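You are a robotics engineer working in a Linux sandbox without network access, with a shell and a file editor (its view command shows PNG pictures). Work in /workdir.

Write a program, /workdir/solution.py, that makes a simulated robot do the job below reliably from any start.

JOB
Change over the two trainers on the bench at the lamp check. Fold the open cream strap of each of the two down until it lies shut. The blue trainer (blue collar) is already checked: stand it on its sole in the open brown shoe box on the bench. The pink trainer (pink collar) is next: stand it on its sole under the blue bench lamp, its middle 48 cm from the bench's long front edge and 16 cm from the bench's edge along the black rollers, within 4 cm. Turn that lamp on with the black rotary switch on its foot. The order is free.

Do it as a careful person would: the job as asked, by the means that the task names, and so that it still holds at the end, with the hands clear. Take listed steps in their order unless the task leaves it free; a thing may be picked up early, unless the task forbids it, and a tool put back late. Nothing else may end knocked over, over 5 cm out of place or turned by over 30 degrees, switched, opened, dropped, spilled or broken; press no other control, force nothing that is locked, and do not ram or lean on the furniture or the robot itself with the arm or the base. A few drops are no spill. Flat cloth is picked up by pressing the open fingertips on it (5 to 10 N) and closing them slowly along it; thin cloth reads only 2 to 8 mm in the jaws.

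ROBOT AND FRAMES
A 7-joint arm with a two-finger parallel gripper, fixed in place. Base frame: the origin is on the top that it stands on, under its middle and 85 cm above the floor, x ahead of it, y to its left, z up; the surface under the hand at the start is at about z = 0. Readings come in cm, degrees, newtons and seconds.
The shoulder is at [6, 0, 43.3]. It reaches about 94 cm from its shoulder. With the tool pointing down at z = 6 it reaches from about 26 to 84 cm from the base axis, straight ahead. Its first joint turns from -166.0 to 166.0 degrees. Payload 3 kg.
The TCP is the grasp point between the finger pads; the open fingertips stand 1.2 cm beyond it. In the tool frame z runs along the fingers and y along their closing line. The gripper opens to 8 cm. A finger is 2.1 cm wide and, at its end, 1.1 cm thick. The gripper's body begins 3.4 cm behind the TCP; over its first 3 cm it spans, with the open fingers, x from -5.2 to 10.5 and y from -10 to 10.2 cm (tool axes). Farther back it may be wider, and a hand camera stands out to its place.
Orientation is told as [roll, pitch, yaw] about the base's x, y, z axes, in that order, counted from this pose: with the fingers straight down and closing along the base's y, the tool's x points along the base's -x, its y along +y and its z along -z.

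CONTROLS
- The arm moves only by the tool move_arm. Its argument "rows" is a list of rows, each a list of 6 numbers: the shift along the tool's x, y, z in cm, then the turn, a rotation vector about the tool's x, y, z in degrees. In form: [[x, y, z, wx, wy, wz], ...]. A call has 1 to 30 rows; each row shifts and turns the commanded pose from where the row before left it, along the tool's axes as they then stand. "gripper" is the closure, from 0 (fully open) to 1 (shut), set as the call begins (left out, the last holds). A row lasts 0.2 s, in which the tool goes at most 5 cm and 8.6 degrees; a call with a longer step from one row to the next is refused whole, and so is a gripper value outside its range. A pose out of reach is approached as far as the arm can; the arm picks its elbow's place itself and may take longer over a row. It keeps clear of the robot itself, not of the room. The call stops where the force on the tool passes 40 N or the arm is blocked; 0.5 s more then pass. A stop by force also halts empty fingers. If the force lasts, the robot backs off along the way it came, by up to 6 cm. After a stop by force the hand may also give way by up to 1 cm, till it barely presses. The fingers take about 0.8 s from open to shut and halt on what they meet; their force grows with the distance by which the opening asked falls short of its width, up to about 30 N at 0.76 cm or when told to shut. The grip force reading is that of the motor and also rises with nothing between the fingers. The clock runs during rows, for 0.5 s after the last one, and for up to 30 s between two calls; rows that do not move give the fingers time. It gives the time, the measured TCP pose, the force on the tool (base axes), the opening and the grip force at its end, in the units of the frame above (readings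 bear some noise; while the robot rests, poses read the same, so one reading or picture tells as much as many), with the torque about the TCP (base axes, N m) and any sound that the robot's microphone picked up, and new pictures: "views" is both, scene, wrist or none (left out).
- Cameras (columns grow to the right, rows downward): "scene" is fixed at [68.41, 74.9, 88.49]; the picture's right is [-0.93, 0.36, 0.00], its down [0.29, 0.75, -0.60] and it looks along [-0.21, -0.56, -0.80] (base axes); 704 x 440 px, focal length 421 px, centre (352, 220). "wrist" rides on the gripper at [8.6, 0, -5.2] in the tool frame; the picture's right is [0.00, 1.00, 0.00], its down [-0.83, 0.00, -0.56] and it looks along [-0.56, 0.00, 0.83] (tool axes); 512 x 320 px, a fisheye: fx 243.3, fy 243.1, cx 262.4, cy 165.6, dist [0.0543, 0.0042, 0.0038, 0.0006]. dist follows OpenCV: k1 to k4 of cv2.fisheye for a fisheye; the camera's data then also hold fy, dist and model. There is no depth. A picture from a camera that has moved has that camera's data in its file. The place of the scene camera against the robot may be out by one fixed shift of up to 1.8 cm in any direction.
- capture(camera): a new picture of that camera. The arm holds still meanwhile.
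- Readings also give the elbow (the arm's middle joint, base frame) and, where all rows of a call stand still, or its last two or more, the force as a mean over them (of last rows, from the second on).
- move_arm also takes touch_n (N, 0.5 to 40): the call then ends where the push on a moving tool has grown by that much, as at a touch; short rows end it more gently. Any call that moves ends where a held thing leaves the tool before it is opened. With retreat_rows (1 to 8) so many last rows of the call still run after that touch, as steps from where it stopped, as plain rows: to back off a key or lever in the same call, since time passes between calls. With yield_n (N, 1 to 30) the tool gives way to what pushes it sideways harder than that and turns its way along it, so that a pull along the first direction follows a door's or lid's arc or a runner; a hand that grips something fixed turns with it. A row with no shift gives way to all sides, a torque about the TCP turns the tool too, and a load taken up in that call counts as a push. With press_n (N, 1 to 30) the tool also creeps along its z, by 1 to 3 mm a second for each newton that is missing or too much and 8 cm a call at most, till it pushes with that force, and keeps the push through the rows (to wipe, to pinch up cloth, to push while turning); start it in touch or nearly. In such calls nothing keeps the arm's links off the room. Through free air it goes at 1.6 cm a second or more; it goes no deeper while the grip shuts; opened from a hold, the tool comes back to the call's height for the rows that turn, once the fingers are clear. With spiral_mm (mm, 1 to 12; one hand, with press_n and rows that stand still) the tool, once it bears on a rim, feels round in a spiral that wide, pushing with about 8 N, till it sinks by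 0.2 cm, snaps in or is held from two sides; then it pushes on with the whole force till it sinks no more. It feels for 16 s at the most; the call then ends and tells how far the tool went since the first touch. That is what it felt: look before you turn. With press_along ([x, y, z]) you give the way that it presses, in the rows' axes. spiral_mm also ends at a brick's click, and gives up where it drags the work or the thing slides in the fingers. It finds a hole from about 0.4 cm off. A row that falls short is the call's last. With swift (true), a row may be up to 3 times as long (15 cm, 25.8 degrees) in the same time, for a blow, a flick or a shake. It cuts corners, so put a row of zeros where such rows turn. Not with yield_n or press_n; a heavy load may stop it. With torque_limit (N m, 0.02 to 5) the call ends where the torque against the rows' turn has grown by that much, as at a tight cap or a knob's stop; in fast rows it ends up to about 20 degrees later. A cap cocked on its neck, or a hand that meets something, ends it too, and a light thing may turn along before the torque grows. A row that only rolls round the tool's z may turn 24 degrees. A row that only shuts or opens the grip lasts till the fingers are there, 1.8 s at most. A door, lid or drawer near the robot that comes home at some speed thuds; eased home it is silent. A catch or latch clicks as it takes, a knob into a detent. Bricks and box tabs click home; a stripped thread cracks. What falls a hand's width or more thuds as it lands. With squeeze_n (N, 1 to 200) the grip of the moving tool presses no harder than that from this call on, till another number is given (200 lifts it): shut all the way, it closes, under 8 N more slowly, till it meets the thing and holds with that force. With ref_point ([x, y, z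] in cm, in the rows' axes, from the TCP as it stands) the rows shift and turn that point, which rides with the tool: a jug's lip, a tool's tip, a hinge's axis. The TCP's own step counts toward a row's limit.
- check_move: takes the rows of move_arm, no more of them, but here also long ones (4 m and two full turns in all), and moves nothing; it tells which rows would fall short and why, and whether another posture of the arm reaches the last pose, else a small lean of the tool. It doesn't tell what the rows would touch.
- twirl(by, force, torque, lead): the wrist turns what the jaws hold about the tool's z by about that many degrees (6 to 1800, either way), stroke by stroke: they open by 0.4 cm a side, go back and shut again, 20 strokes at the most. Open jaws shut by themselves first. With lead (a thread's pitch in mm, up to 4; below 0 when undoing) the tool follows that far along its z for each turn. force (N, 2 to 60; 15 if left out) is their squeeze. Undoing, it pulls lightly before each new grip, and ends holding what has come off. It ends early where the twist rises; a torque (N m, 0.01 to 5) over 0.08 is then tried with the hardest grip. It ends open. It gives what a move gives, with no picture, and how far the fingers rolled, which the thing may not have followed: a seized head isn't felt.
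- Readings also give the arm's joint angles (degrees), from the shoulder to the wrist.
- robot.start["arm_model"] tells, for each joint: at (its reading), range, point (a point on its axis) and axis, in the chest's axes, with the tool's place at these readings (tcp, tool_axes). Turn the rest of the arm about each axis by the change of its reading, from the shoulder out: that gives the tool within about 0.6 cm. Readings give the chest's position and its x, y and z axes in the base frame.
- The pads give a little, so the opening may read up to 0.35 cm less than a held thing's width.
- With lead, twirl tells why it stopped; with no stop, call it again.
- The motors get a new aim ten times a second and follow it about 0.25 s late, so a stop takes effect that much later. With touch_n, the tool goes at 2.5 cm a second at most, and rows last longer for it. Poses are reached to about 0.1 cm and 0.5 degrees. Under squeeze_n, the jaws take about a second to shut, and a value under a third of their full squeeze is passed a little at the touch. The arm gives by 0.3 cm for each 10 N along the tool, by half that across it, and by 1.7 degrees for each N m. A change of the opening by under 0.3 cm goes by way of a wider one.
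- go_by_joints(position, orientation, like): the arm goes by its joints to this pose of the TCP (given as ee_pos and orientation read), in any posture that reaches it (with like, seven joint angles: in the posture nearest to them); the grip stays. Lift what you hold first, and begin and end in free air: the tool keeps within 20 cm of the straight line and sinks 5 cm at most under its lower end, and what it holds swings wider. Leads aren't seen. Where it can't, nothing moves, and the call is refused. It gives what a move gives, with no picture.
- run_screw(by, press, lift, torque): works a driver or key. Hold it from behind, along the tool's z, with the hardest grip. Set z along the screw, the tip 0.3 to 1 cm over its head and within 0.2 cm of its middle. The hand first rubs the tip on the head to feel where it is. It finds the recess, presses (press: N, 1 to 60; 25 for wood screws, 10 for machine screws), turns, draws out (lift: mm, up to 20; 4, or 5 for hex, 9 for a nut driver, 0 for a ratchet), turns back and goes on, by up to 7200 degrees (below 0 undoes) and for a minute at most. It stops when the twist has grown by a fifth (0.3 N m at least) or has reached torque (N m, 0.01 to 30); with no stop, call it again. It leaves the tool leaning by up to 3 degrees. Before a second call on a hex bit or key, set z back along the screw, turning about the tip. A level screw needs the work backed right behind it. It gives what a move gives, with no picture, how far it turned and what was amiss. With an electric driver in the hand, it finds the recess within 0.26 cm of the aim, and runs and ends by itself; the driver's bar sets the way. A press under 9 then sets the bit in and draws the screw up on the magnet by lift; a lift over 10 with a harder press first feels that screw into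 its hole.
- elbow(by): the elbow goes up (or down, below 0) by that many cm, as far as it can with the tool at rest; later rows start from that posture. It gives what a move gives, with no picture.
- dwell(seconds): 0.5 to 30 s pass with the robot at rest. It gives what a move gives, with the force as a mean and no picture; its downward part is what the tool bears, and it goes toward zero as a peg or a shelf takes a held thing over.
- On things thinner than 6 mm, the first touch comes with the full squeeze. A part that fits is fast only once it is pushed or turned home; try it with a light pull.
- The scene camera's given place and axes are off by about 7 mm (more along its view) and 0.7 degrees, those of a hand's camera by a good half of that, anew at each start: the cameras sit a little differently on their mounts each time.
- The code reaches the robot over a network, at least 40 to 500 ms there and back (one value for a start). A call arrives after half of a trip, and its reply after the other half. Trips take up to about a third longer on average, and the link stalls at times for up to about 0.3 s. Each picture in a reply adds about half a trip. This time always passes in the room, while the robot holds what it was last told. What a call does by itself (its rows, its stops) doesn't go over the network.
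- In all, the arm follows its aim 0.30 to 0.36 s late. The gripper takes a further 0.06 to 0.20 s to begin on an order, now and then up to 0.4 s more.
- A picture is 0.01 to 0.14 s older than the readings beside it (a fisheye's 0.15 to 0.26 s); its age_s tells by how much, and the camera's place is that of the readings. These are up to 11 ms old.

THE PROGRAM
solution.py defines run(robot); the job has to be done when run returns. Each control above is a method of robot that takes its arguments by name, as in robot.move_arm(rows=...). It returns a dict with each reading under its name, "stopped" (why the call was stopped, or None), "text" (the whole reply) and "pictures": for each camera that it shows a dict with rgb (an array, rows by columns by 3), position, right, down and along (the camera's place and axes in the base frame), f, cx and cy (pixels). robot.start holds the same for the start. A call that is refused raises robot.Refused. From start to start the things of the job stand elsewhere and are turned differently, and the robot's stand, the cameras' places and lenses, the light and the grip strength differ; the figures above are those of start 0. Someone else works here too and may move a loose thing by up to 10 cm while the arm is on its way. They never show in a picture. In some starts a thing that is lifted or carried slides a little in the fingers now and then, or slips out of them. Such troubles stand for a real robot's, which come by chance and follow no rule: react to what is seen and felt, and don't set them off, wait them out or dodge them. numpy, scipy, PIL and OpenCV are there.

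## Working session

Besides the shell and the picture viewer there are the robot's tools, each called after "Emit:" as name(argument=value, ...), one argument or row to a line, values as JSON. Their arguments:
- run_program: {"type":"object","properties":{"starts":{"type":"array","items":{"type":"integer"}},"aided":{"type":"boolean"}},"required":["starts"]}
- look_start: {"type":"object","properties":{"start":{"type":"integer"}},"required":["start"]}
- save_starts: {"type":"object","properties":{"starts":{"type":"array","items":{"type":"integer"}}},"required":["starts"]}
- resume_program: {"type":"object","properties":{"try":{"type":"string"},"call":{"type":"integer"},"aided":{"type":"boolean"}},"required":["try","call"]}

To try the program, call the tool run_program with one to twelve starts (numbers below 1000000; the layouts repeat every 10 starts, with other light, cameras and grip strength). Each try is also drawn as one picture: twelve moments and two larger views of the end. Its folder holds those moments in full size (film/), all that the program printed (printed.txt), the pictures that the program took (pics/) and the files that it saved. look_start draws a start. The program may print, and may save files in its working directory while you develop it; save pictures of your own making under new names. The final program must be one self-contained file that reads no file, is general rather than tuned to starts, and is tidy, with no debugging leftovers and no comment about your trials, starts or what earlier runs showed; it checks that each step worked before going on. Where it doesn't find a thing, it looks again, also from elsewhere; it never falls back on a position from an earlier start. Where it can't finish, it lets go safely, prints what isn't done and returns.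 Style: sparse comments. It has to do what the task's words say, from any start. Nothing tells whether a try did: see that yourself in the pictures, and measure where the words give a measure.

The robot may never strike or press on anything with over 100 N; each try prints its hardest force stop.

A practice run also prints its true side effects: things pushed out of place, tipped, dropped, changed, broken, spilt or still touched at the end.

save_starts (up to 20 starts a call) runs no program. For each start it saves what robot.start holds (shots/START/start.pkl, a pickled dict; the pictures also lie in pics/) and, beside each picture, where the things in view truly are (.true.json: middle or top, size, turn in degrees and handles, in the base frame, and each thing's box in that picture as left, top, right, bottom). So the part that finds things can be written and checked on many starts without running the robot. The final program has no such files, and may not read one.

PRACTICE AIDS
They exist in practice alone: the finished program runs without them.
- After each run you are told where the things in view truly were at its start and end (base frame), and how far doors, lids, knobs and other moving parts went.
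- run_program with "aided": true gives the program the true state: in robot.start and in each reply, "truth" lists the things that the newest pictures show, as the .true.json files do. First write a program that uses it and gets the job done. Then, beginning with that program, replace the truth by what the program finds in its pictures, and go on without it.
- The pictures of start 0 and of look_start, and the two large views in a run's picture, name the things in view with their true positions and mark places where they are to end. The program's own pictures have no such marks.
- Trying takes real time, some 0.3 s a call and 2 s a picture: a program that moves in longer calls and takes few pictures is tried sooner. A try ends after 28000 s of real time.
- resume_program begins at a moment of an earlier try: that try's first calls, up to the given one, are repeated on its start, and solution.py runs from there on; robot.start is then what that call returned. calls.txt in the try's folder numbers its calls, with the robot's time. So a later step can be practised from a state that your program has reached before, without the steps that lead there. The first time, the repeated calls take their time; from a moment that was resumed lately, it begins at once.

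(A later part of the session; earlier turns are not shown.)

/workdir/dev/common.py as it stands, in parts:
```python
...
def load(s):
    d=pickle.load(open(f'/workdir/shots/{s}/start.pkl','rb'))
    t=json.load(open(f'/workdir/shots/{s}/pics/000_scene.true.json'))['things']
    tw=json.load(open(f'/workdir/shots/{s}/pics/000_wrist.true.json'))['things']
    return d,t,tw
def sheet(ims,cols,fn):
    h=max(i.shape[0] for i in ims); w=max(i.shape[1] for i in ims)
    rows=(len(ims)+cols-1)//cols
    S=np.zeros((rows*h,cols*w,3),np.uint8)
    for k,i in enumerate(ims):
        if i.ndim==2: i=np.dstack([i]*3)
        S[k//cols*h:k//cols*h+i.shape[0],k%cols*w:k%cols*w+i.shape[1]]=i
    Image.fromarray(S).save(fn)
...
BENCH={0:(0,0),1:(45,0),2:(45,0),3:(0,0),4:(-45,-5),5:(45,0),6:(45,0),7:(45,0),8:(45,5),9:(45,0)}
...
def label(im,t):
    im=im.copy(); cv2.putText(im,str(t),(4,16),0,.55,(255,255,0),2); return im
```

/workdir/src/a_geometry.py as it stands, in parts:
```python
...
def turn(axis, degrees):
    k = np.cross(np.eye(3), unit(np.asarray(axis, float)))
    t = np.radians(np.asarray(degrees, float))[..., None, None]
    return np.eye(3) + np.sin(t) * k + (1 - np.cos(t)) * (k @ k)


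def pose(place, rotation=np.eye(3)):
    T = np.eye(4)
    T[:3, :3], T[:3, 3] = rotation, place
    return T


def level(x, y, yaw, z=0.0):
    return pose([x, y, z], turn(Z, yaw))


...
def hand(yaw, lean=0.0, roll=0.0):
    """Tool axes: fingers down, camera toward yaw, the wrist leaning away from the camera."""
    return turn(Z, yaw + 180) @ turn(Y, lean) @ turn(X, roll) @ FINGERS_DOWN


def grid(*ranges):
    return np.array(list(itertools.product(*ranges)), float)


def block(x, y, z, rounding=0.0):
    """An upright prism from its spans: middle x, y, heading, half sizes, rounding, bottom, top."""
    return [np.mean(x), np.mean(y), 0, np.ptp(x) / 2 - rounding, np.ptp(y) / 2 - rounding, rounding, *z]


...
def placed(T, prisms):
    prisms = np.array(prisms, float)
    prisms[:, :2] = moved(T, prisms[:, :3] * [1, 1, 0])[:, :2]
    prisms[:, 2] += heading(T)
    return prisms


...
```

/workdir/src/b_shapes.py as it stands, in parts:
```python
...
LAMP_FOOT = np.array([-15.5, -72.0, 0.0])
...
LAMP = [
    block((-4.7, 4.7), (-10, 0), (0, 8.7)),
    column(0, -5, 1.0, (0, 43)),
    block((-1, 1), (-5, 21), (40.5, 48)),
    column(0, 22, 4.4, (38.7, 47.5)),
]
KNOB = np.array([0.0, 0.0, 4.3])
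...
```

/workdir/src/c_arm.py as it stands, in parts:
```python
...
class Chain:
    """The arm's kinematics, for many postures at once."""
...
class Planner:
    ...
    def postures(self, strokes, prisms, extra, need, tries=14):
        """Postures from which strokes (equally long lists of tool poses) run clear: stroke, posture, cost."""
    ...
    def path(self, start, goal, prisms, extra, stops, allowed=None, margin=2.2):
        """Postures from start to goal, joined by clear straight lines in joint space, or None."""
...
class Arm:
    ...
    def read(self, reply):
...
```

```bash
cd /workdir; cat src/e_job.py; cat dev/truth_world.py dev/main1.py dev/common.py
```

```text
# ---------------------------------------------------------------- strokes

CAMERA = np.array([8.6, 0.0, -5.2])
SIGHT = np.array([-0.375, 0.0, 0.927])


def viewpoint(target, axes, distance):
    """The tool pose from which the hand camera sees the target clear of the fingers."""
    return pose(target - axes @ (distance * SIGHT + CAMERA), axes)


def fold_stroke(trainer, axes, angle):
    """Tool poses that carry one point of the strap round its hinge with the shut fingertips."""
    def along(degrees):
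        return trainer[:3, :3] @ turn(HINGE_AXIS, degrees) @ Y

    poses = []
    for a, gap in [(angle, 1.6)] + [(a, 0) for a in np.linspace(angle, 0, 8)]:
        normal = along(a + 70)
        contact = moved(trainer, HINGE) + STRAP_RADIUS * along(a) + (STRAP_RADIUS + gap) * normal
        across = unit(normal - axes[:, 2] * (normal @ axes[:, 2]))
        overlap = 0.6 * np.clip((a - 50) / 60, 0, 1)
        poses.append(pose(contact + 1.25 * across + (overlap - 1.2) * axes[:, 2], axes))
    return [shifted(poses[0], 6 * Z)] + poses + [shifted(poses[-1], 5 * Z)]


def grasps():
    """Ways to hold a trainer at its collar, the best first: the tool's pose in the trainer's frame, the opening."""
    for yaw, y, opening in ((0, 0, 8.0), (0, 2, 4.0), (0, -2, 4.0), (180, 0, 8.0), (180, 2, 4.0), (180, -2, 4.0)):
        for lean in (18, 24, 12) if yaw == 0 else (0,):
            yield pose([-6.0 if y else -5.2, y, 9.6 if yaw == 0 else 10.2], hand(yaw, lean)), opening


def riding_balls(T, balls):
    return np.column_stack([moved(T, balls[:, :3]), balls[:, 3]])


# ---------------------------------------------------------------- the job

class Job:
    def __init__(self, robot):
        self.robot = robot
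        self.arm = Arm(robot)
        self.planner = Planner(self.arm.chain)
        self.world = World(robot.start)
        self.held = None
        self.in_hand = None

    def look(self, *cameras):
        pictures = [self.robot.capture(camera=camera)["pictures"][camera] for camera in cameras or ("wrist",)]
        return self.world.update(pictures, self.arm, self.held, self.in_hand)

    def riders(self):
        if self.held:
            return np.vstack([finger_balls(self.arm.opening), riding_balls(self.in_hand, TRAINER_BALLS)])
        return finger_balls(self.arm.opening)

    def carried_well(self, tcp, tool):
        middle = moved(inverse(self.world.bench), tcp + tool @ self.in_hand[:3, 3])
        return ((tool @ self.in_hand[:3, 2])[:, 2] > np.cos(np.radians(tilt(self.arm.pose @ self.in_hand) + 18))) \
            & (middle[:, 1] < -3) & (middle[:, 2] < 27)

    def travel(self, goal):
        """Takes the arm to a posture round all that is known to stand there; tells whether it found a way."""
        arm, random = self.arm, self.planner.random
        places = moved(self.world.bench, random.uniform([-32, -52, 2], [10, -2, 24], (150, 3)))
        if self.held:
            stops = [level(x, y, random.uniform(0, 360), z) @ inverse(self.in_hand) for x, y, z in places]
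        else:
            stops = [pose(p + 16 * Z, hand(random.uniform(0, 360), *random.normal(0, 15, 2))) for p in places]
        route = self.planner.path(arm.q, goal, self.world.obstacles(self.held), self.riders(), np.array(stops),
                                  self.carried_well if self.held else None)
        for corner in route or []:
            for q in np.linspace(arm.q, corner, int(np.abs(corner - arm.q).max() / 45) + 2)[1:]:
                try:
                    stopped = arm.swing(q)
                except self.robot.Refused:
                    return False
                self.check_hold()
                if stopped:
                    raise Trouble("the arm was stopped on its way")
        return route is not None

    def check_hold(self):
        pass

    def approach(self, strokes, costs, prisms, extra, need):
        """Goes to the start of the best stroke that runs clear and tells which one it is."""
        for tries in (14, 40):
            index, q, cost = self.planner.postures(strokes, prisms, extra, need, tries)
            if not len(index):
                continue
            cost = cost + np.asarray(costs)[index] + 0.02 * self.planner.distance(q, self.arm.q)
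            cost += 100 * (self.arm.chain.clearance(q, self.world.obstacles(self.held), self.riders()) < 0.3)
            for k in np.argsort(cost)[:4]:
                if self.travel(q[k]):
                    return index[k]
        raise NoWay("no clear way was found")

    def view(self, target, distance=25.0, leans=(20, 5, 35)):
        options = grid(range(0, 360, 30), leans)
        strokes = [[viewpoint(target, hand(yaw, lean), distance)] for yaw, lean in options]
        costs = np.abs(options[:, 1] - leans[0]) / 15
        self.approach(strokes, costs, self.world.obstacles(self.held), self.riders(), 2.0)
        return self.look()

    def aim(self, name, strokes_for, costs, prisms_for, extra, need):
        """Goes to the start of a stroke and looks again, until the thing is where the stroke expects it."""
        for _ in range(5):
            expected = self.world.poses[name]
            k = self.approach(strokes_for(expected), costs, prisms_for(), extra, need)
            if name not in self.look("wrist", "scene"):
                self.find(name)
            elif apart(expected, self.world.poses[name]) < 1.5:
                return strokes_for(self.world.poses[name])[k]
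        raise Trouble(f"the {name} thing would not stay in sight")

    def find(self, name):
        self.view(moved(self.world.poses[name], 7 * Z))

    def fold(self, name):
        arm, world = self.arm, self.world
        options = grid(range(0, 360, 30), (10, -5, 25), (0, -15, 15))
        costs = np.abs(options[:, 1] - 8) / 15 + np.abs(options[:, 2]) / 10

        def strokes(trainer):
            axes = [hand(heading(trainer) + yaw, lean, roll) for yaw, lean, roll in options]
            return [[viewpoint(moved(trainer, [0, -2, 7]), R, 22)] + fold_stroke(trainer, R, world.straps[name])
                    for R in axes]

        def prisms():
            collar = [block((-11, -2), (-2.3, 2.3), (0, 12.6), 1.5), block((-11, 11), (-4, 4), (0, 7))]
            return np.vstack([world.obstacles(name), placed(world.poses[name], collar)])

        stroke = self.aim(name, strokes, costs, prisms, finger_balls(0), 0.8)
        arm.sounds = ""
        if arm.follow(stroke[1:2], 3.0, gripper=1.0) or arm.follow(stroke[2:3], 0.5, touch_n=4):
            arm.shift(6 * Z)
            raise Trouble("the fingers met something beside the strap")
        if not arm.follow(stroke[3:-1], 0.5, touch_n=12) and "click" not in arm.sounds:
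            arm.shift(-1.2 * unit(Z + world.poses[name][:3, :3] @ STRAP_UP), step=0.25, touch_n=5)
        arm.follow([shifted(arm.pose, 5 * Z), stroke[0]], 3.0)
        self.look()

    def set_down_strokes(self, goals, in_hand, height):
        tool = [goal @ inverse(in_hand) for goal in goals]
        return [[shifted(T, z * Z) for z in np.linspace(height, 0, 5)] for T in tool]

    def leave_strokes(self, goals, in_hand, height):
        return self.set_down_strokes(goals, in_hand, height)

    def goals(self, where):
        """The poses in which a trainer may be stood there, and the height from which it is lowered."""
        world = self.world
        if where == "box":
            return [world.poses["box"] @ level(0, 0, yaw, BOX_FLOOR) for yaw in (0, 180)], BOX_HEIGHT + 2.5
        if where == "lamp":
            return [world.bench @ level(*PINK_GOAL[:2], yaw) for yaw in range(0, 360, 15)], 5.5
        return [world.bench @ level(*place) for place in grid((-22, -14), (-18, -30), range(0, 360, 45))], 5.5

    def can_set_down(self, name, where, in_hand, opening):
        goals, height = self.goals(where)
        extra = np.vstack([finger_balls(opening), riding_balls(in_hand, TRAINER_BALLS)])
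        strokes = self.set_down_strokes(goals, in_hand, height)
        return len(self.planner.postures(strokes, self.world.obstacles(name), extra, 0.6, 30)[0]) > 0

    def pick(self, name, where):
        arm, world = self.arm, self.world
        ways_in = np.array([[0, 0, 9], [-4, 0, 7.5], [3.5, 0, 7.5], [0, 0, 5.5], [-7, 0, 5]])

        def prisms():
            return world.obstacles(name)

        for grasp, opening in grasps():
            def strokes(trainer):
                return [[trainer @ shifted(grasp, way) for way in (first, [0, 0, 3.5], [0, 0, 0])] for first in ways_in]

            extra = finger_balls(opening)
            if len(self.planner.postures(strokes(world.poses[name]), prisms(), extra, 1.0)[0]) and \
                    self.can_set_down(name, where, inverse(grasp), opening):
                break
        else:
            raise NoWay(f"no grasp takes the {name} trainer there")
        stroke = self.aim(name, strokes, [0, 0.5, 0.5, 1, 2], prisms, extra, 0.8)
        arm.follow(stroke[1:2], 1.5, gripper=1 - opening / 8)
        if arm.follow(stroke[2:], 0.5, touch_n=4) and apart(arm.pose, stroke[2]) > 1.0:
            arm.follow(stroke[1::-1])
            raise Trouble(f"the hand met something above the {name} trainer")
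        arm.grip(0)
        self.held, self.in_hand = name, inverse(grasp)
        arm.shift(3 * Z, step=0.6)
        self.look()

    def set_down(self, where):
        arm, world, name = self.arm, self.world, self.held
        goals, height = self.goals(where)
        strokes = self.set_down_strokes(goals, self.in_hand, height)
        k = self.approach(strokes, np.zeros(len(goals)), world.obstacles(name), self.riders(), 0.6)
        self.look("wrist", "scene")
        stroke = self.set_down_strokes(self.goals(where)[0], self.in_hand, height)[k]
        arm.follow(stroke[:1])
        arm.follow([shifted(stroke[-1], -0.8 * Z)], 0.8, touch_n=5)
        world.poses[name] = arm.pose @ self.in_hand
        arm.grip(min(8.0, arm.opening + 2.5))
        self.held = None
        arm.follow([shifted(stroke[-1], min(height, 10) * Z)], 1.5)
        self.look()


import pickle
def log(*a): print(*a,file=open('log.txt','a'))
np.set_printoptions(precision=1,suppress=True,linewidth=200)
class Spy:
    def __init__(s,robot):
        s.r=robot; s.start=robot.start; s.Refused=robot.Refused; s.truth=robot.start.get('truth'); s.n=0; s.rec=[]; s.last=robot.start
    def __getattr__(s,name):
        def call(**k):
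            try: o=getattr(s.r,name)(**k)
            except s.Refused as e:
                log('   REFUSED',name,e); raise
            s.n+=1; s.truth=o.get('truth',s.truth)
            if 'ee_pos' in o: s.last=o
            for c,p in o.get('pictures',{}).items(): s.rec.append(dict(n=s.n,cam=c,pic=p,truth=s.truth,ee=s.last['ee_pos'],ori=s.last['orientation'],w=s.last['grip_width'],q=s.last['joint angles']))
            T=[t for t in s.truth or [] if t['name'] in('left trainer','hook-and-loop strap','bench lamp switch')]
            tr=' '.join((f"[{t['centre']} {t['yaw']} t{t['tilt']}]" if 'yaw' in t else f"{t['name'][0]}{t['now']}") for t in T)
            if name!='capture': log(f"  {s.n} {o.get('t')} {name[:4]} n{len(k.get('rows',[]))} {o.get('ee_pos')} F{o.get('ft_force')} w{o.get('grip_width')} {o.get('heard','')} {(o['stopped'] or '')[:75]} | {tr}")
            return o
        return call
class TruthWorld:
    def __init__(s,start):
        s.poses={}; s.straps={}; s.spy=SPY
        T=start['truth']
        sw=[t for t in T if t['name'] in('bench lamp switch','conveyor speed switch')][0]
        yaw=round((np.degrees(np.arctan2(sw['axis'][1],sw['axis'][0]))+90)/5)*5
        off=[15.5,72,0] if sw['name'][0]=='b' else [57.5-69.1,40-13,0]
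        s.bench=level(*sw['pivot'][:2],yaw)@pose(off); s.lamp=s.bench@pose(LAMP_FOOT)
        sh=sorted([t for t in T if t['name']=='left trainer'],key=lambda t:moved(inverse(s.bench),t['centre'])[1])
        for n,t in zip(('blue','pink'),sh): s.poses[n]=level(*t['centre'][:2],t['yaw']); s.straps[n]=110
        s.poses['box']=s.bench@level(17,-13,0)
        s.update([],None,None,None)
    def update(s,pictures,arm,held,in_hand):
        seen=set(); T=s.spy.truth
        if held: s.poses[held]=arm.pose@in_hand
        for t in T:
            if t['name']=='left trainer':
                n=min(('blue','pink'),key=lambda n:np.linalg.norm(s.poses[n][:2,3]-t['centre'][:2])); seen.add(n)
                if n!=held:
                    s.poses[n]=level(*t['centre'][:2],t['yaw'],t['foot_top_z'][0])
                    for u in T:
                        if u['name'].startswith('hook') and np.linalg.norm(moved(s.poses[n],HINGE)-u['pivot'])<2: s.straps[n]=u['now']
            if t['name'] in('box','shoe box'): s.poses['box']=level(*t.get('top',t.get('centre'))[:2],t['yaw']+180*round(wrap(heading(s.poses['box'])-t['yaw'])/180)); seen.add('box')
        return seen
    def obstacles(s,without=None):
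        L=[placed(s.bench,BENCH),placed(s.lamp,LAMP),placed(s.poses['box'],BOX)]
        for n in('blue','pink'):
            if n!=without: L.append(placed(s.poses[n],TRAINER+(OPEN_STRAP if s.straps[n]>15 else [])))
        return np.vstack(L)
World=TruthWorld
def run(robot):
    global SPY
    SPY=Spy(robot); j=Job(SPY); w=j.world
    try:
        log('VIEW'); j.view(moved(w.bench,[0,-22,0]),38,(15,0,30))
        log('FOLD'); j.fold('blue'); log('PICK'); j.pick('blue','box'); log('SET'); j.set_down('box')
        log('KNOB')
        for yaw,lean,d in [(-90,55,20),(-90,60,14),(-60,60,14),(-120,60,16),(-90,25,20),(-60,35,16)]:
            try:
                j.approach([[viewpoint(moved(w.lamp,KNOB),hand(heading(w.lamp)+yaw,lean),d)]],[0],w.obstacles(),j.riders(),1.5); j.look('wrist','scene'); log(yaw,lean,d,j.arm.q)
            except NoWay: log('no',yaw,lean,d)
        log('FOLD'); j.fold('pink'); log('PICK'); j.pick('pink','lamp'); log('SET'); j.set_down('lamp')
    finally: pickle.dump(SPY.rec,open('rec.pkl','wb'))
import pickle, json, numpy as np, cv2
from PIL import Image
def load(s):
    d=pickle.load(open(f'/workdir/shots/{s}/start.pkl','rb'))
    t=json.load(open(f'/workdir/shots/{s}/pics/000_scene.true.json'))['things']
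    tw=json.load(open(f'/workdir/shots/{s}/pics/000_wrist.true.json'))['things']
    return d,t,tw
def sheet(ims,cols,fn):
    h=max(i.shape[0] for i in ims); w=max(i.shape[1] for i in ims)
    rows=(len(ims)+cols-1)//cols
    S=np.zeros((rows*h,cols*w,3),np.uint8)
    for k,i in enumerate(ims):
        if i.ndim==2: i=np.dstack([i]*3)
        S[k//cols*h:k//cols*h+i.shape[0],k%cols*w:k%cols*w+i.shape[1]]=i
    Image.fromarray(S).save(fn)
def Rz(a):
    a=np.radians(a); c,s=np.cos(a),np.sin(a)
    return np.array([[c,-s,0],[s,c,0],[0,0,1.]])
# bench frame = base frame of layout 0
BENCH={0:(0,0),1:(45,0),2:(45,0),3:(0,0),4:(-45,-5),5:(45,0),6:(45,0),7:(45,0),8:(45,5),9:(45,0)}
def b2r(s,P):
    a,dx=BENCH[s%10]
    return (np.asarray(P,float)+[dx,0,0])@Rz(a).T
def r2b(s,P):
    a,dx=BENCH[s%10]
    return np.asarray(P,float)@Rz(a)-[dx,0,0]
def proj(c,P):
    d=np.asarray(P,float)-c['position']
    x=d@np.asarray(c['right']);y=d@np.asarray(c['down']);z=d@np.asarray(c['along'])
    if 'dist' in c:
        r=np.hypot(x,y)+1e-9; th=np.arctan2(r,z); k=c['dist']
        td=th*(1+k[0]*th**2+k[1]*th**4+k[2]*th**6+k[3]*th**8)
        return np.stack([c['f']*td*x/r+c['cx'],c['fy']*td*y/r+c['cy']],-1)
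    return np.stack([c['f']*x/z+c['cx'],c['f']*y/z+c['cy']],-1)
def ray(c,uv):
    uv=np.asarray(uv,float)
    x=(uv[...,0]-c['cx'])/c['f']; y=(uv[...,1]-c['cy'])/c.get('fy',c['f'])
    if 'dist' in c:
        td=np.hypot(x,y)+1e-9; th=td.copy(); k=c['dist']
        for _ in range(10): th=td/(1+k[0]*th**2+k[1]*th**4+k[2]*th**6+k[3]*th**8)
        x,y,z=x/td*np.sin(th),y/td*np.sin(th),np.cos(th)
    else: z=np.ones_like(x)
    d=x[...,None]*np.asarray(c['right'])+y[...,None]*np.asarray(c['down'])+z[...,None]*np.asarray(c['along'])
    return d/np.linalg.norm(d,axis=-1,keepdims=True)
def tri(obs):
    A=np.zeros((3,3));b=np.zeros(3)
    for o,d in obs:
        M=np.eye(3)-np.outer(d,d);A+=M;b+=M@o
    P=np.linalg.solve(A,b)
    return P,[round(float(np.linalg.norm(np.cross(P-o,d))),2) for o,d in obs]
def tri_scene(lst):
    obs=[]
    for s,u,v in lst:
        c=load(s)[0]['pictures']['scene']
        o=r2b(s,c['position']); d=r2b(s,c['position']+ray(c,[u,v]))-o
        obs.append((o,d))
    P,e=tri(obs)
    return P.round(1),e
import glob
def runpics(run,cam='wrist'):
    out=[]
    for f in sorted(glob.glob(f'/workdir/runs/{run}*/pics/*_{cam}.png')):
        c=json.load(open(f[:-4]+'.json'))
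        for k in ('position','right','down','along'): c[k]=np.array(c[k])
        c['rgb']=np.array(Image.open(f).convert('RGB')); c['file']=f
        out.append(c)
    return out
def label(im,t):
    im=im.copy(); cv2.putText(im,str(t),(4,16),0,.55,(255,255,0),2); return im
```

View /workdir/start0/pics/000_scene.png

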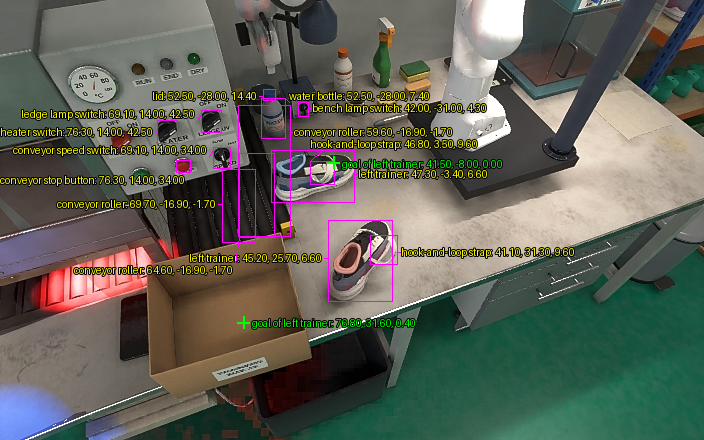

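```bash
cd /workdir; cat shots/0/pics/000_scene.true.json | python3 -c "
import json,sys
d=json.load(sys.stdin)
for t in d['things']: print(t)
print({k:v for k,v in d.items() if k!='things'})
"; python3 -c "
import sys; sys.path.insert(0,'dev')
from common import *
ims=[label(load(s)[0]['pictures']['scene']['rgb'],s) for s in range(6)]
sheet(ims,2,'viz/a.png')
"
```

```text
{'name': 'hook-and-loop strap', 'centre': [46.8, 3.5, 9.6], 'handles': [[44.6, 3.1, 12.4]], 'moves': 'turns', 'axis': [-0.77, -0.11, -0.63], 'pivot': [48.9, 0.3, 7.6], 'now': 110.1, 'shut_open': [0.0, 120.0], 'box': [310, 161, 334, 184]}
{'name': 'left trainer', 'centre': [47.3, -3.4, 6.6], 'size': [23.6, 9.8, 13.3], 'yaw': -172.0, 'tilt': 0, 'foot_top_z': [0.0, 13.3], 'box': [271, 150, 354, 202]}
{'name': 'box', 'top': [76.8, 31.6, 0.4], 'size': [27.4, 22.9], 'yaw': 177.0}
{'name': 'hook-and-loop strap', 'centre': [41.1, 31.3, 9.6], 'handles': [[39.5, 29.8, 12.4]], 'moves': 'turns', 'axis': [-0.59, -0.51, -0.63], 'pivot': [44.6, 29.8, 7.6], 'now': 110.1, 'shut_open': [0.0, 120.0], 'box': [370, 235, 397, 264]}
{'name': 'left trainer', 'centre': [45.2, 25.7, 6.6], 'size': [23.6, 9.8, 13.3], 'yaw': -139.0, 'tilt': 0, 'foot_top_z': [0.0, 13.3], 'box': [328, 220, 392, 301]}
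{'name': 'bench UV spot', 'top': [42.0, -10.0, 0.0], 'size': [26.0, 20.0], 'yaw': 180.0}
{'name': 'bench lamp switch', 'centre': [42.0, -31.0, 4.3], 'handles': [[42.0, -30.2, 4.3]], 'moves': 'turns', 'axis': [0.0, -1.0, 0.0], 'pivot': [42.0, -32.0, 4.3], 'now': 0.0, 'shut_open': [0.0, 60.0], 'box': [298, 102, 308, 116]}
{'name': 'lid', 'centre': [52.5, -28.0, 14.4], 'size': [3.2, 3.2, 1.6], 'yaw': 180.0, 'tilt': 0, 'foot_top_z': [13.6, 15.2], 'box': [263, 89, 275, 100]}
{'name': 'water bottle', 'centre': [52.5, -28.0, 7.4], 'size': [6.0, 6.0, 14.8], 'yaw': 180.0, 'tilt': 0, 'foot_top_z': [0.0, 14.8], 'box': [261, 98, 285, 138]}
{'name': 'conveyor speed switch', 'centre': [69.1, 14.0, 34.0], 'handles': [[69.1, 14.8, 34.0]], 'moves': 'turns', 'axis': [0.0, -1.0, 0.0], 'pivot': [69.1, 13.0, 34.0], 'now': 0.0, 'shut_open': [0.0, 60.0], 'box': [213, 147, 230, 168]}
{'name': 'conveyor roller', 'centre': [59.6, -16.9, -1.7], 'moves': 'turns', 'axis': [0.0, -1.0, 0.0], 'pivot': [59.6, -10.0, -1.7], 'now': 0.0, 'shut_open': [0.0, 360.0], 'box': [238, 105, 290, 236]}
{'name': 'ledge lamp switch', 'centre': [69.1, 14.0, 42.5], 'handles': [[69.1, 14.8, 42.5]], 'moves': 'turns', 'axis': [0.0, -1.0, 0.0], 'pivot': [69.1, 13.0, 42.5], 'now': 60.0, 'shut_open': [0.0, 60.0], 'box': [201, 110, 221, 132]}
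{'name': 'conveyor roller', 'centre': [64.6, -16.9, -1.7], 'moves': 'turns', 'axis': [0.0, -1.0, 0.0], 'pivot': [64.6, -10.0, -1.7], 'now': 0.0, 'shut_open': [0.0, 360.0], 'box': [239, 153, 274, 237]}
{'name': 'conveyor stop button', 'centre': [76.3, 14.0, 34.0], 'handles': [[76.3, 14.6, 34.0]], 'moves': 'slides', 'axis': [0.0, -1.0, 0.0], 'now': -0.0, 'shut_open': [0.0, 0.4], 'box': [176, 160, 190, 172]}
{'name': 'conveyor roller', 'centre': [69.7, -16.9, -1.7], 'moves': 'turns', 'axis': [0.0, -1.0, 0.0], 'pivot': [69.7, -10.0, -1.7], 'now': 0.0, 'shut_open': [0.0, 360.0], 'box': [222, 169, 255, 242]}
{'name': 'heater switch', 'centre': [76.3, 14.0, 42.5], 'handles': [[76.3, 14.8, 42.5]], 'moves': 'turns', 'axis': [0.0, -1.0, 0.0], 'pivot': [76.3, 13.0, 42.5], 'now': 60.0, 'shut_open': [0.0, 60.0], 'box': [157, 120, 177, 143]}
{'time_s': 0.0}
```

View /workdir/viz/a.png

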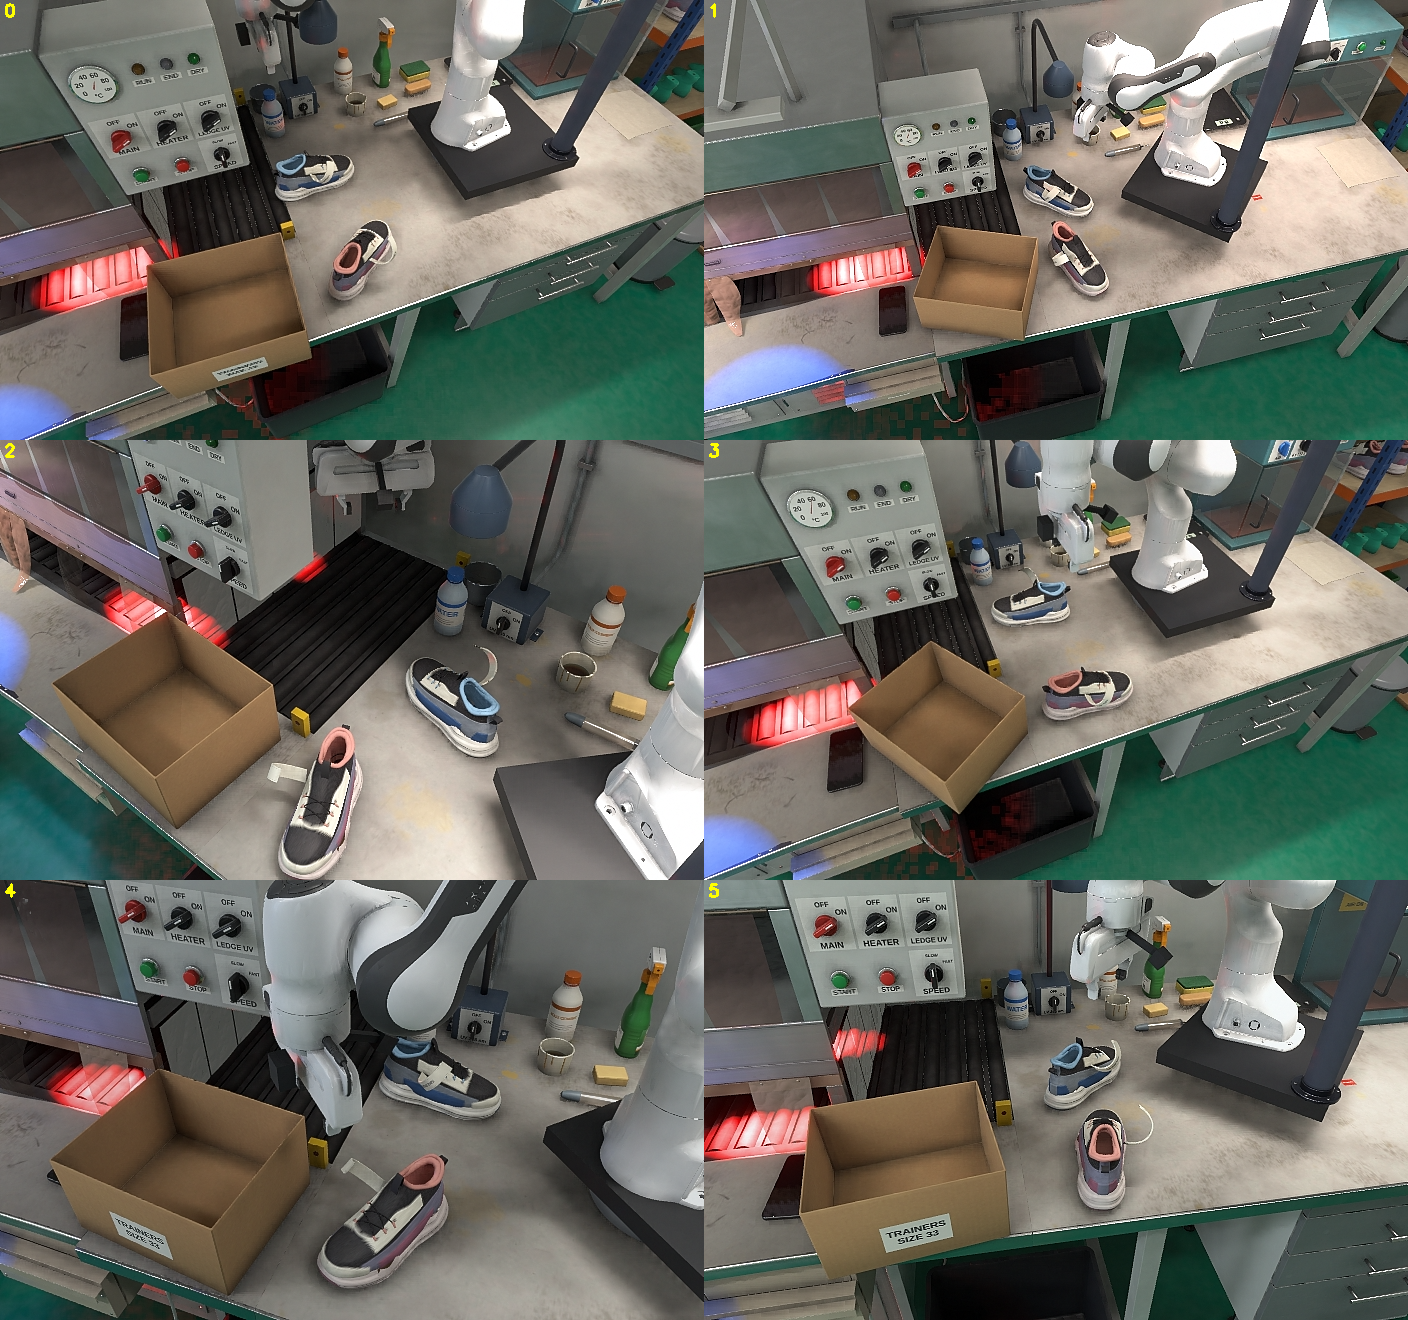

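```bash
cd /workdir; python3 -c "
import sys; sys.path.insert(0,'dev')
from common import *
ims=[label(load(s)[0]['pictures']['scene']['rgb'],s) for s in range(6,12)]
sheet(ims,2,'viz/a.png')
R=pickle.load(open('runs/008_start10/rec.pkl','rb'))
ims=[label(r['pic']['rgb'],r['n']) for r in R if r['cam']=='wrist']
print(len(ims))
sheet(ims,4,'viz/b.png')
"
```

```text
16
```

View /workdir/viz/a.png

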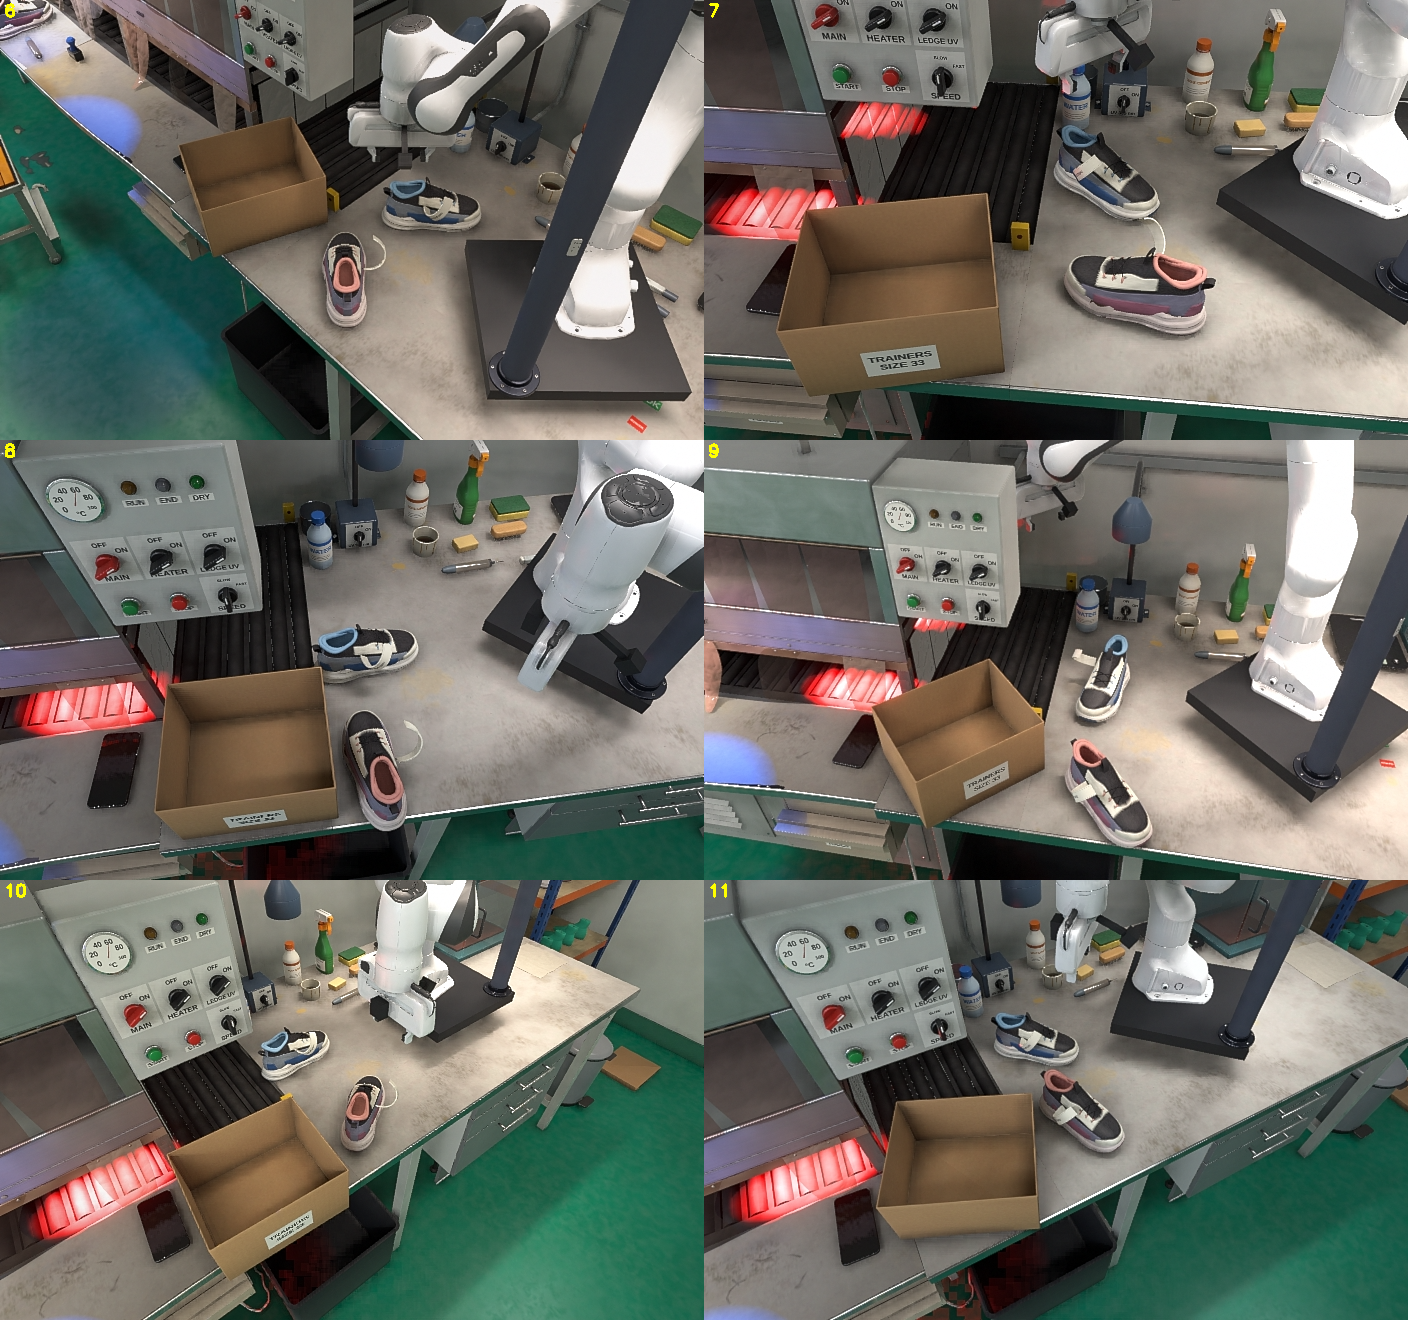

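View /workdir/viz/b.png

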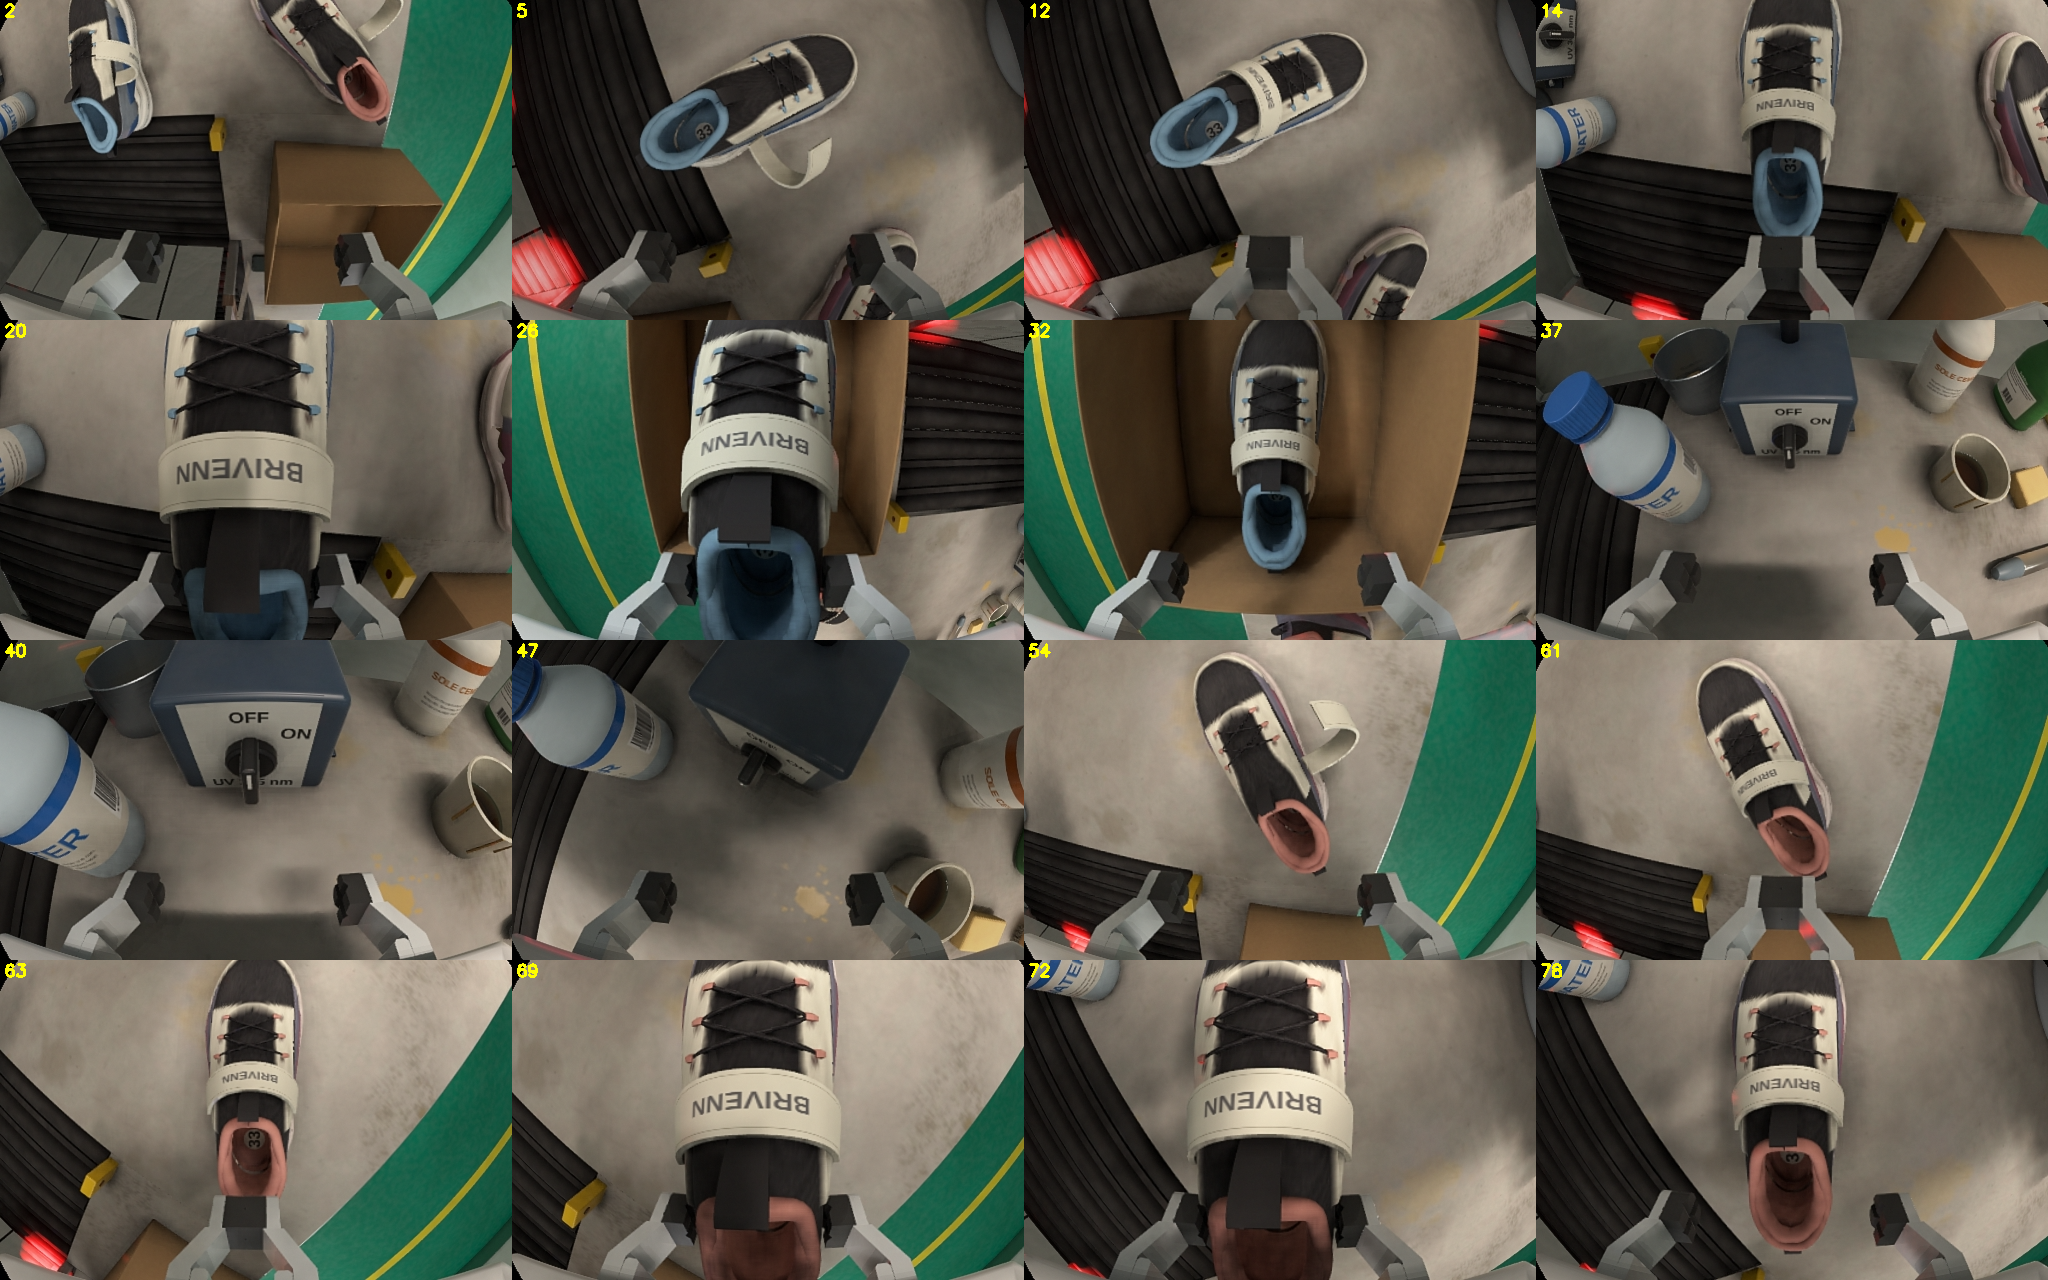

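```bash
cd /workdir; cat dev/lib0.py; cat > dev/knobplan.py <<'E'
import sys; sys.path.insert(0,'dev')
from common import load,BENCH as OFF
src=''.join(open(f'src/{n}.py').read() for n in('a_geometry','b_shapes','c_arm','e_job'))
exec(src)
TIP=grid(np.linspace(-1.05,1.05,8),np.linspace(-1.1,1.1,8),np.linspace(-1.2,1.2,9))
def stroke(R):
    P=TIP@R.T
    y0=0.35-P[:,1].min(); y=P[:,1]+y0
    low=P[y<2.2,2].min(); z0=0.95-low; z=P[:,2]+z0
    if z[y<2.9].min()<0.6 or z[y<0.7].min()<1.5: return None
    lead=P[(z<1.2)&(y<2.6),0].min(); first=P[(z<2.2),0].min()
    return [pose(KNOB+[x,y0+b,z0+b*0.6],R) for x,b in((1.2-first,4),(1.2-first,0),(-1.2-lead,0))]
for s in (0,1,4,8):
    st=load(s)[0]; a,dx=OFF[s]
    bench=level(0,0,a)@pose([57.5+dx,40,0]); lamp=bench@pose(LAMP_FOOT)
    pl=Planner(Chain(st)); pr=np.vstack([placed(bench,BENCH),placed(lamp,LAMP[1:]),placed(lamp,[block((-4.7,4.7),(-10,-1),(0,8.7))])])
    opts=[];S=[]
    for az,lean,spin in grid(range(-60,61,15),range(20,71,10),range(0,360,30)):
        k=stroke(hand(-90+az,lean)@turn(Z,spin))
        if k: opts.append((az,lean,spin)); S.append([lamp@T for T in k])
    idx,q,cost=pl.postures(S,pr,np.zeros((0,4)),1.0,10)
    print(s,len(opts),len(set(idx)))
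    seen=set()
    for k in np.argsort(cost):
        if idx[k] in seen: continue
        seen.add(idx[k]); print('  ',np.array(opts[idx[k]]),q[k].round(),cost[k].round(1))
        if len(seen)>9: break
E
time python3 dev/knobplan.py
```

```text
import numpy as np, pickle
from scipy.spatial.transform import Rotation as Rot
def log(*a): print(*a,file=open('log.txt','a'))
R0=np.diag([-1.,1,-1])
def rot(axis,deg):
    a=np.asarray(axis,float); return Rot.from_rotvec(a/np.linalg.norm(a)*np.radians(deg)).as_matrix()
def Rz(d): return rot([0,0,1],d)
def down(yaw,pitch=0,roll=0): return Rz(yaw)@rot([0,1,0],pitch)@rot([1,0,0],roll)@R0
class Arm:
    def __init__(s,robot):
        s.r=robot; s.take(robot.start)
    def take(s,o):
        s.o=o; s.p=np.array(o['ee_pos'],float); s.R=Rot.from_euler('xyz',o['orientation'],degrees=True).as_matrix()@R0; s.q=np.array(o['joint angles'])
        return o
    def rows(s,way,step=4.5,turn=8):
        p,R=s.p,s.R; out=[]
        for p1,R1 in way:
            p1=np.asarray(p1,float); R1=R if R1 is None else R1
            w=Rot.from_matrix(R.T@R1).as_rotvec(); n=max(1,int(np.ceil(max(np.linalg.norm(p1-p)/step,np.degrees(np.linalg.norm(w))/turn))))
            d=(p1-p)/n; dR=Rot.from_rotvec(w/n).as_matrix()
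            for i in range(n):
                out.append([*map(float,R.T@d),*map(float,np.degrees(w/n))]); R=R@dR
            p=p1
        return out
    def go(s,way,step=4.5,turn=8,views=None,**k):
        rows=s.rows(way,step,turn)
        for i in range(0,len(rows),30):
            kk=dict(k)
            if views and i+30>=len(rows): kk['views']=views
            o=s.take(s.r.move_arm(rows=rows[i:i+30],**kk))
            if o['stopped']: break
        log('go',np.round(way[-1][0],1),'->',s.p,o['orientation'],'q',s.q,'F',o['ft_force'],'w',o['grip_width'],'t',o['t'],o['stopped'] or '',o.get('sound',''))
        return o
    def to(s,p,R=None,**k): return s.go([(p,R)],**k)
    def snap(s,cam='wrist'):
        return s.r.capture(camera=cam)['pictures'][cam]
def thing(o,name,near=None):
    L=[t for t in o['truth'] if t['name']==name]
    if not L: return None
    if near is None: return L[0]
    return min(L,key=lambda t:np.linalg.norm(np.array(t.get('centre',t.get('top')))[:2]-np.array(near)[:2]))
PIV=np.array([-2.1,-3.44,7.6]); U=np.array([.63,0,.777]); Y=np.array([0,1.,0])
def pol(r,a): return r*(np.cos(np.radians(a))*Y+np.sin(np.radians(a))*U)
0 548 12
   [15. 50. 90.] [ -65.   39.   36.  141. -129.   62.   67.] 4.0
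   [ 15.  50. 120.] [ -60.   36.   31.  142. -128.   58.  100.] 4.3
   [15. 60. 90.] [ -71.   48.   43.  143. -136.   81.   67.] 4.7
   [30. 50. 90.] [ -40.   32.   10.  141. -144.   47.   79.] 4.9
   [30. 40. 90.] [ -31.   31.   -1.  137. -142.   29.   78.] 5.1
   [30. 70.  0.] [ -55.   43.   27.  146. -151.   84.  -14.] 5.5
   [30. 50.  0.] [ -39.   32.   10.  141. -144.   46.  -11.] 5.6
   [ 30.  40. 150.] [ -82.   42.   43.  141. -140.   48.  111.] 5.8
   [30. 60. 90.] [ -56.   38.   26.  145. -148.   67.   75.] 6.2
   [ 15.  40. 150.] [ -85.   47.   50.  141. -128.   60.  113.] 6.2
1 548 14
   [15. 50. 90.] [ -12.   39.   35.  141. -123.   63.   69.] 4.0
   [30. 50. 90.] [  16.   31.    7.  142. -136.   47.   80.] 4.0
   [30. 40. 90.] [  24.   30.   -3.  138. -135.   30.   78.] 4.3
   [15. 60. 90.] [ -16.   47.   42.  142. -128.   82.   70.] 4.6
   [30. 50.  0.] [  17.   31.    6.  142. -136.   46.  -10.] 4.6
   [ 15.  50. 120.] [  -1.   34.   25.  141. -120.   57.  103.] 4.7
   [30. 70.  0.] [  -9.   46.   32.  146. -146.   88.  -16.] 4.9
   [30. 60. 90.] [   4.   36.   21.  144. -139.   66.   78.] 5.0
   [ 30.  70. 330.] [   3.   41.   23.  146. -141.   83.  -39.] 5.3
   [ 30.  40. 150.] [ -33.   43.   45.  143. -135.   52.  113.] 5.5
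4 548 2
   [15. 50. 90.] [-121.   39.   37.  143. -137.   60.   65.] 4.2
   [ 30.  40. 150.] [-128.   38.   37.  141. -146.   41.  114.] 6.8
8 548 16
   [ 15.  60. 120.] [ -12.   48.   41.  135. -125.   80.   97.] 3.5
   [15. 50. 90.] [  27.   35.    1.  131. -111.   45.   73.] 3.6
   [30. 50. 90.] [  20.   34.    5.  134. -131.   43.   75.] 3.7
   [30. 70.  0.] [   4.   44.   25.  138. -139.   80.  -14.] 3.9
   [ 15.  50. 120.] [ -15.   44.   40.  135. -121.   66.   93.] 4.0
   [30. 40. 90.] [  28.   34.   -6.  130. -127.   26.   73.] 4.1
   [ 30.  50. 270.] [ -11.   40.   33.  136. -134.   56. -117.] 4.3
   [30. 60. 90.] [  27.   36.    3.  135. -132.   55.   82.] 4.3
   [30. 50.  0.] [  27.   34.   -1.  133. -130.   41.  -12.] 4.4
   [ 30.  70. 330.] [  15.   41.   15.  138. -136.   75.  -39.] 4.5
real	0m10.504s
user	0m9.666s
sys	0m0.860s
```

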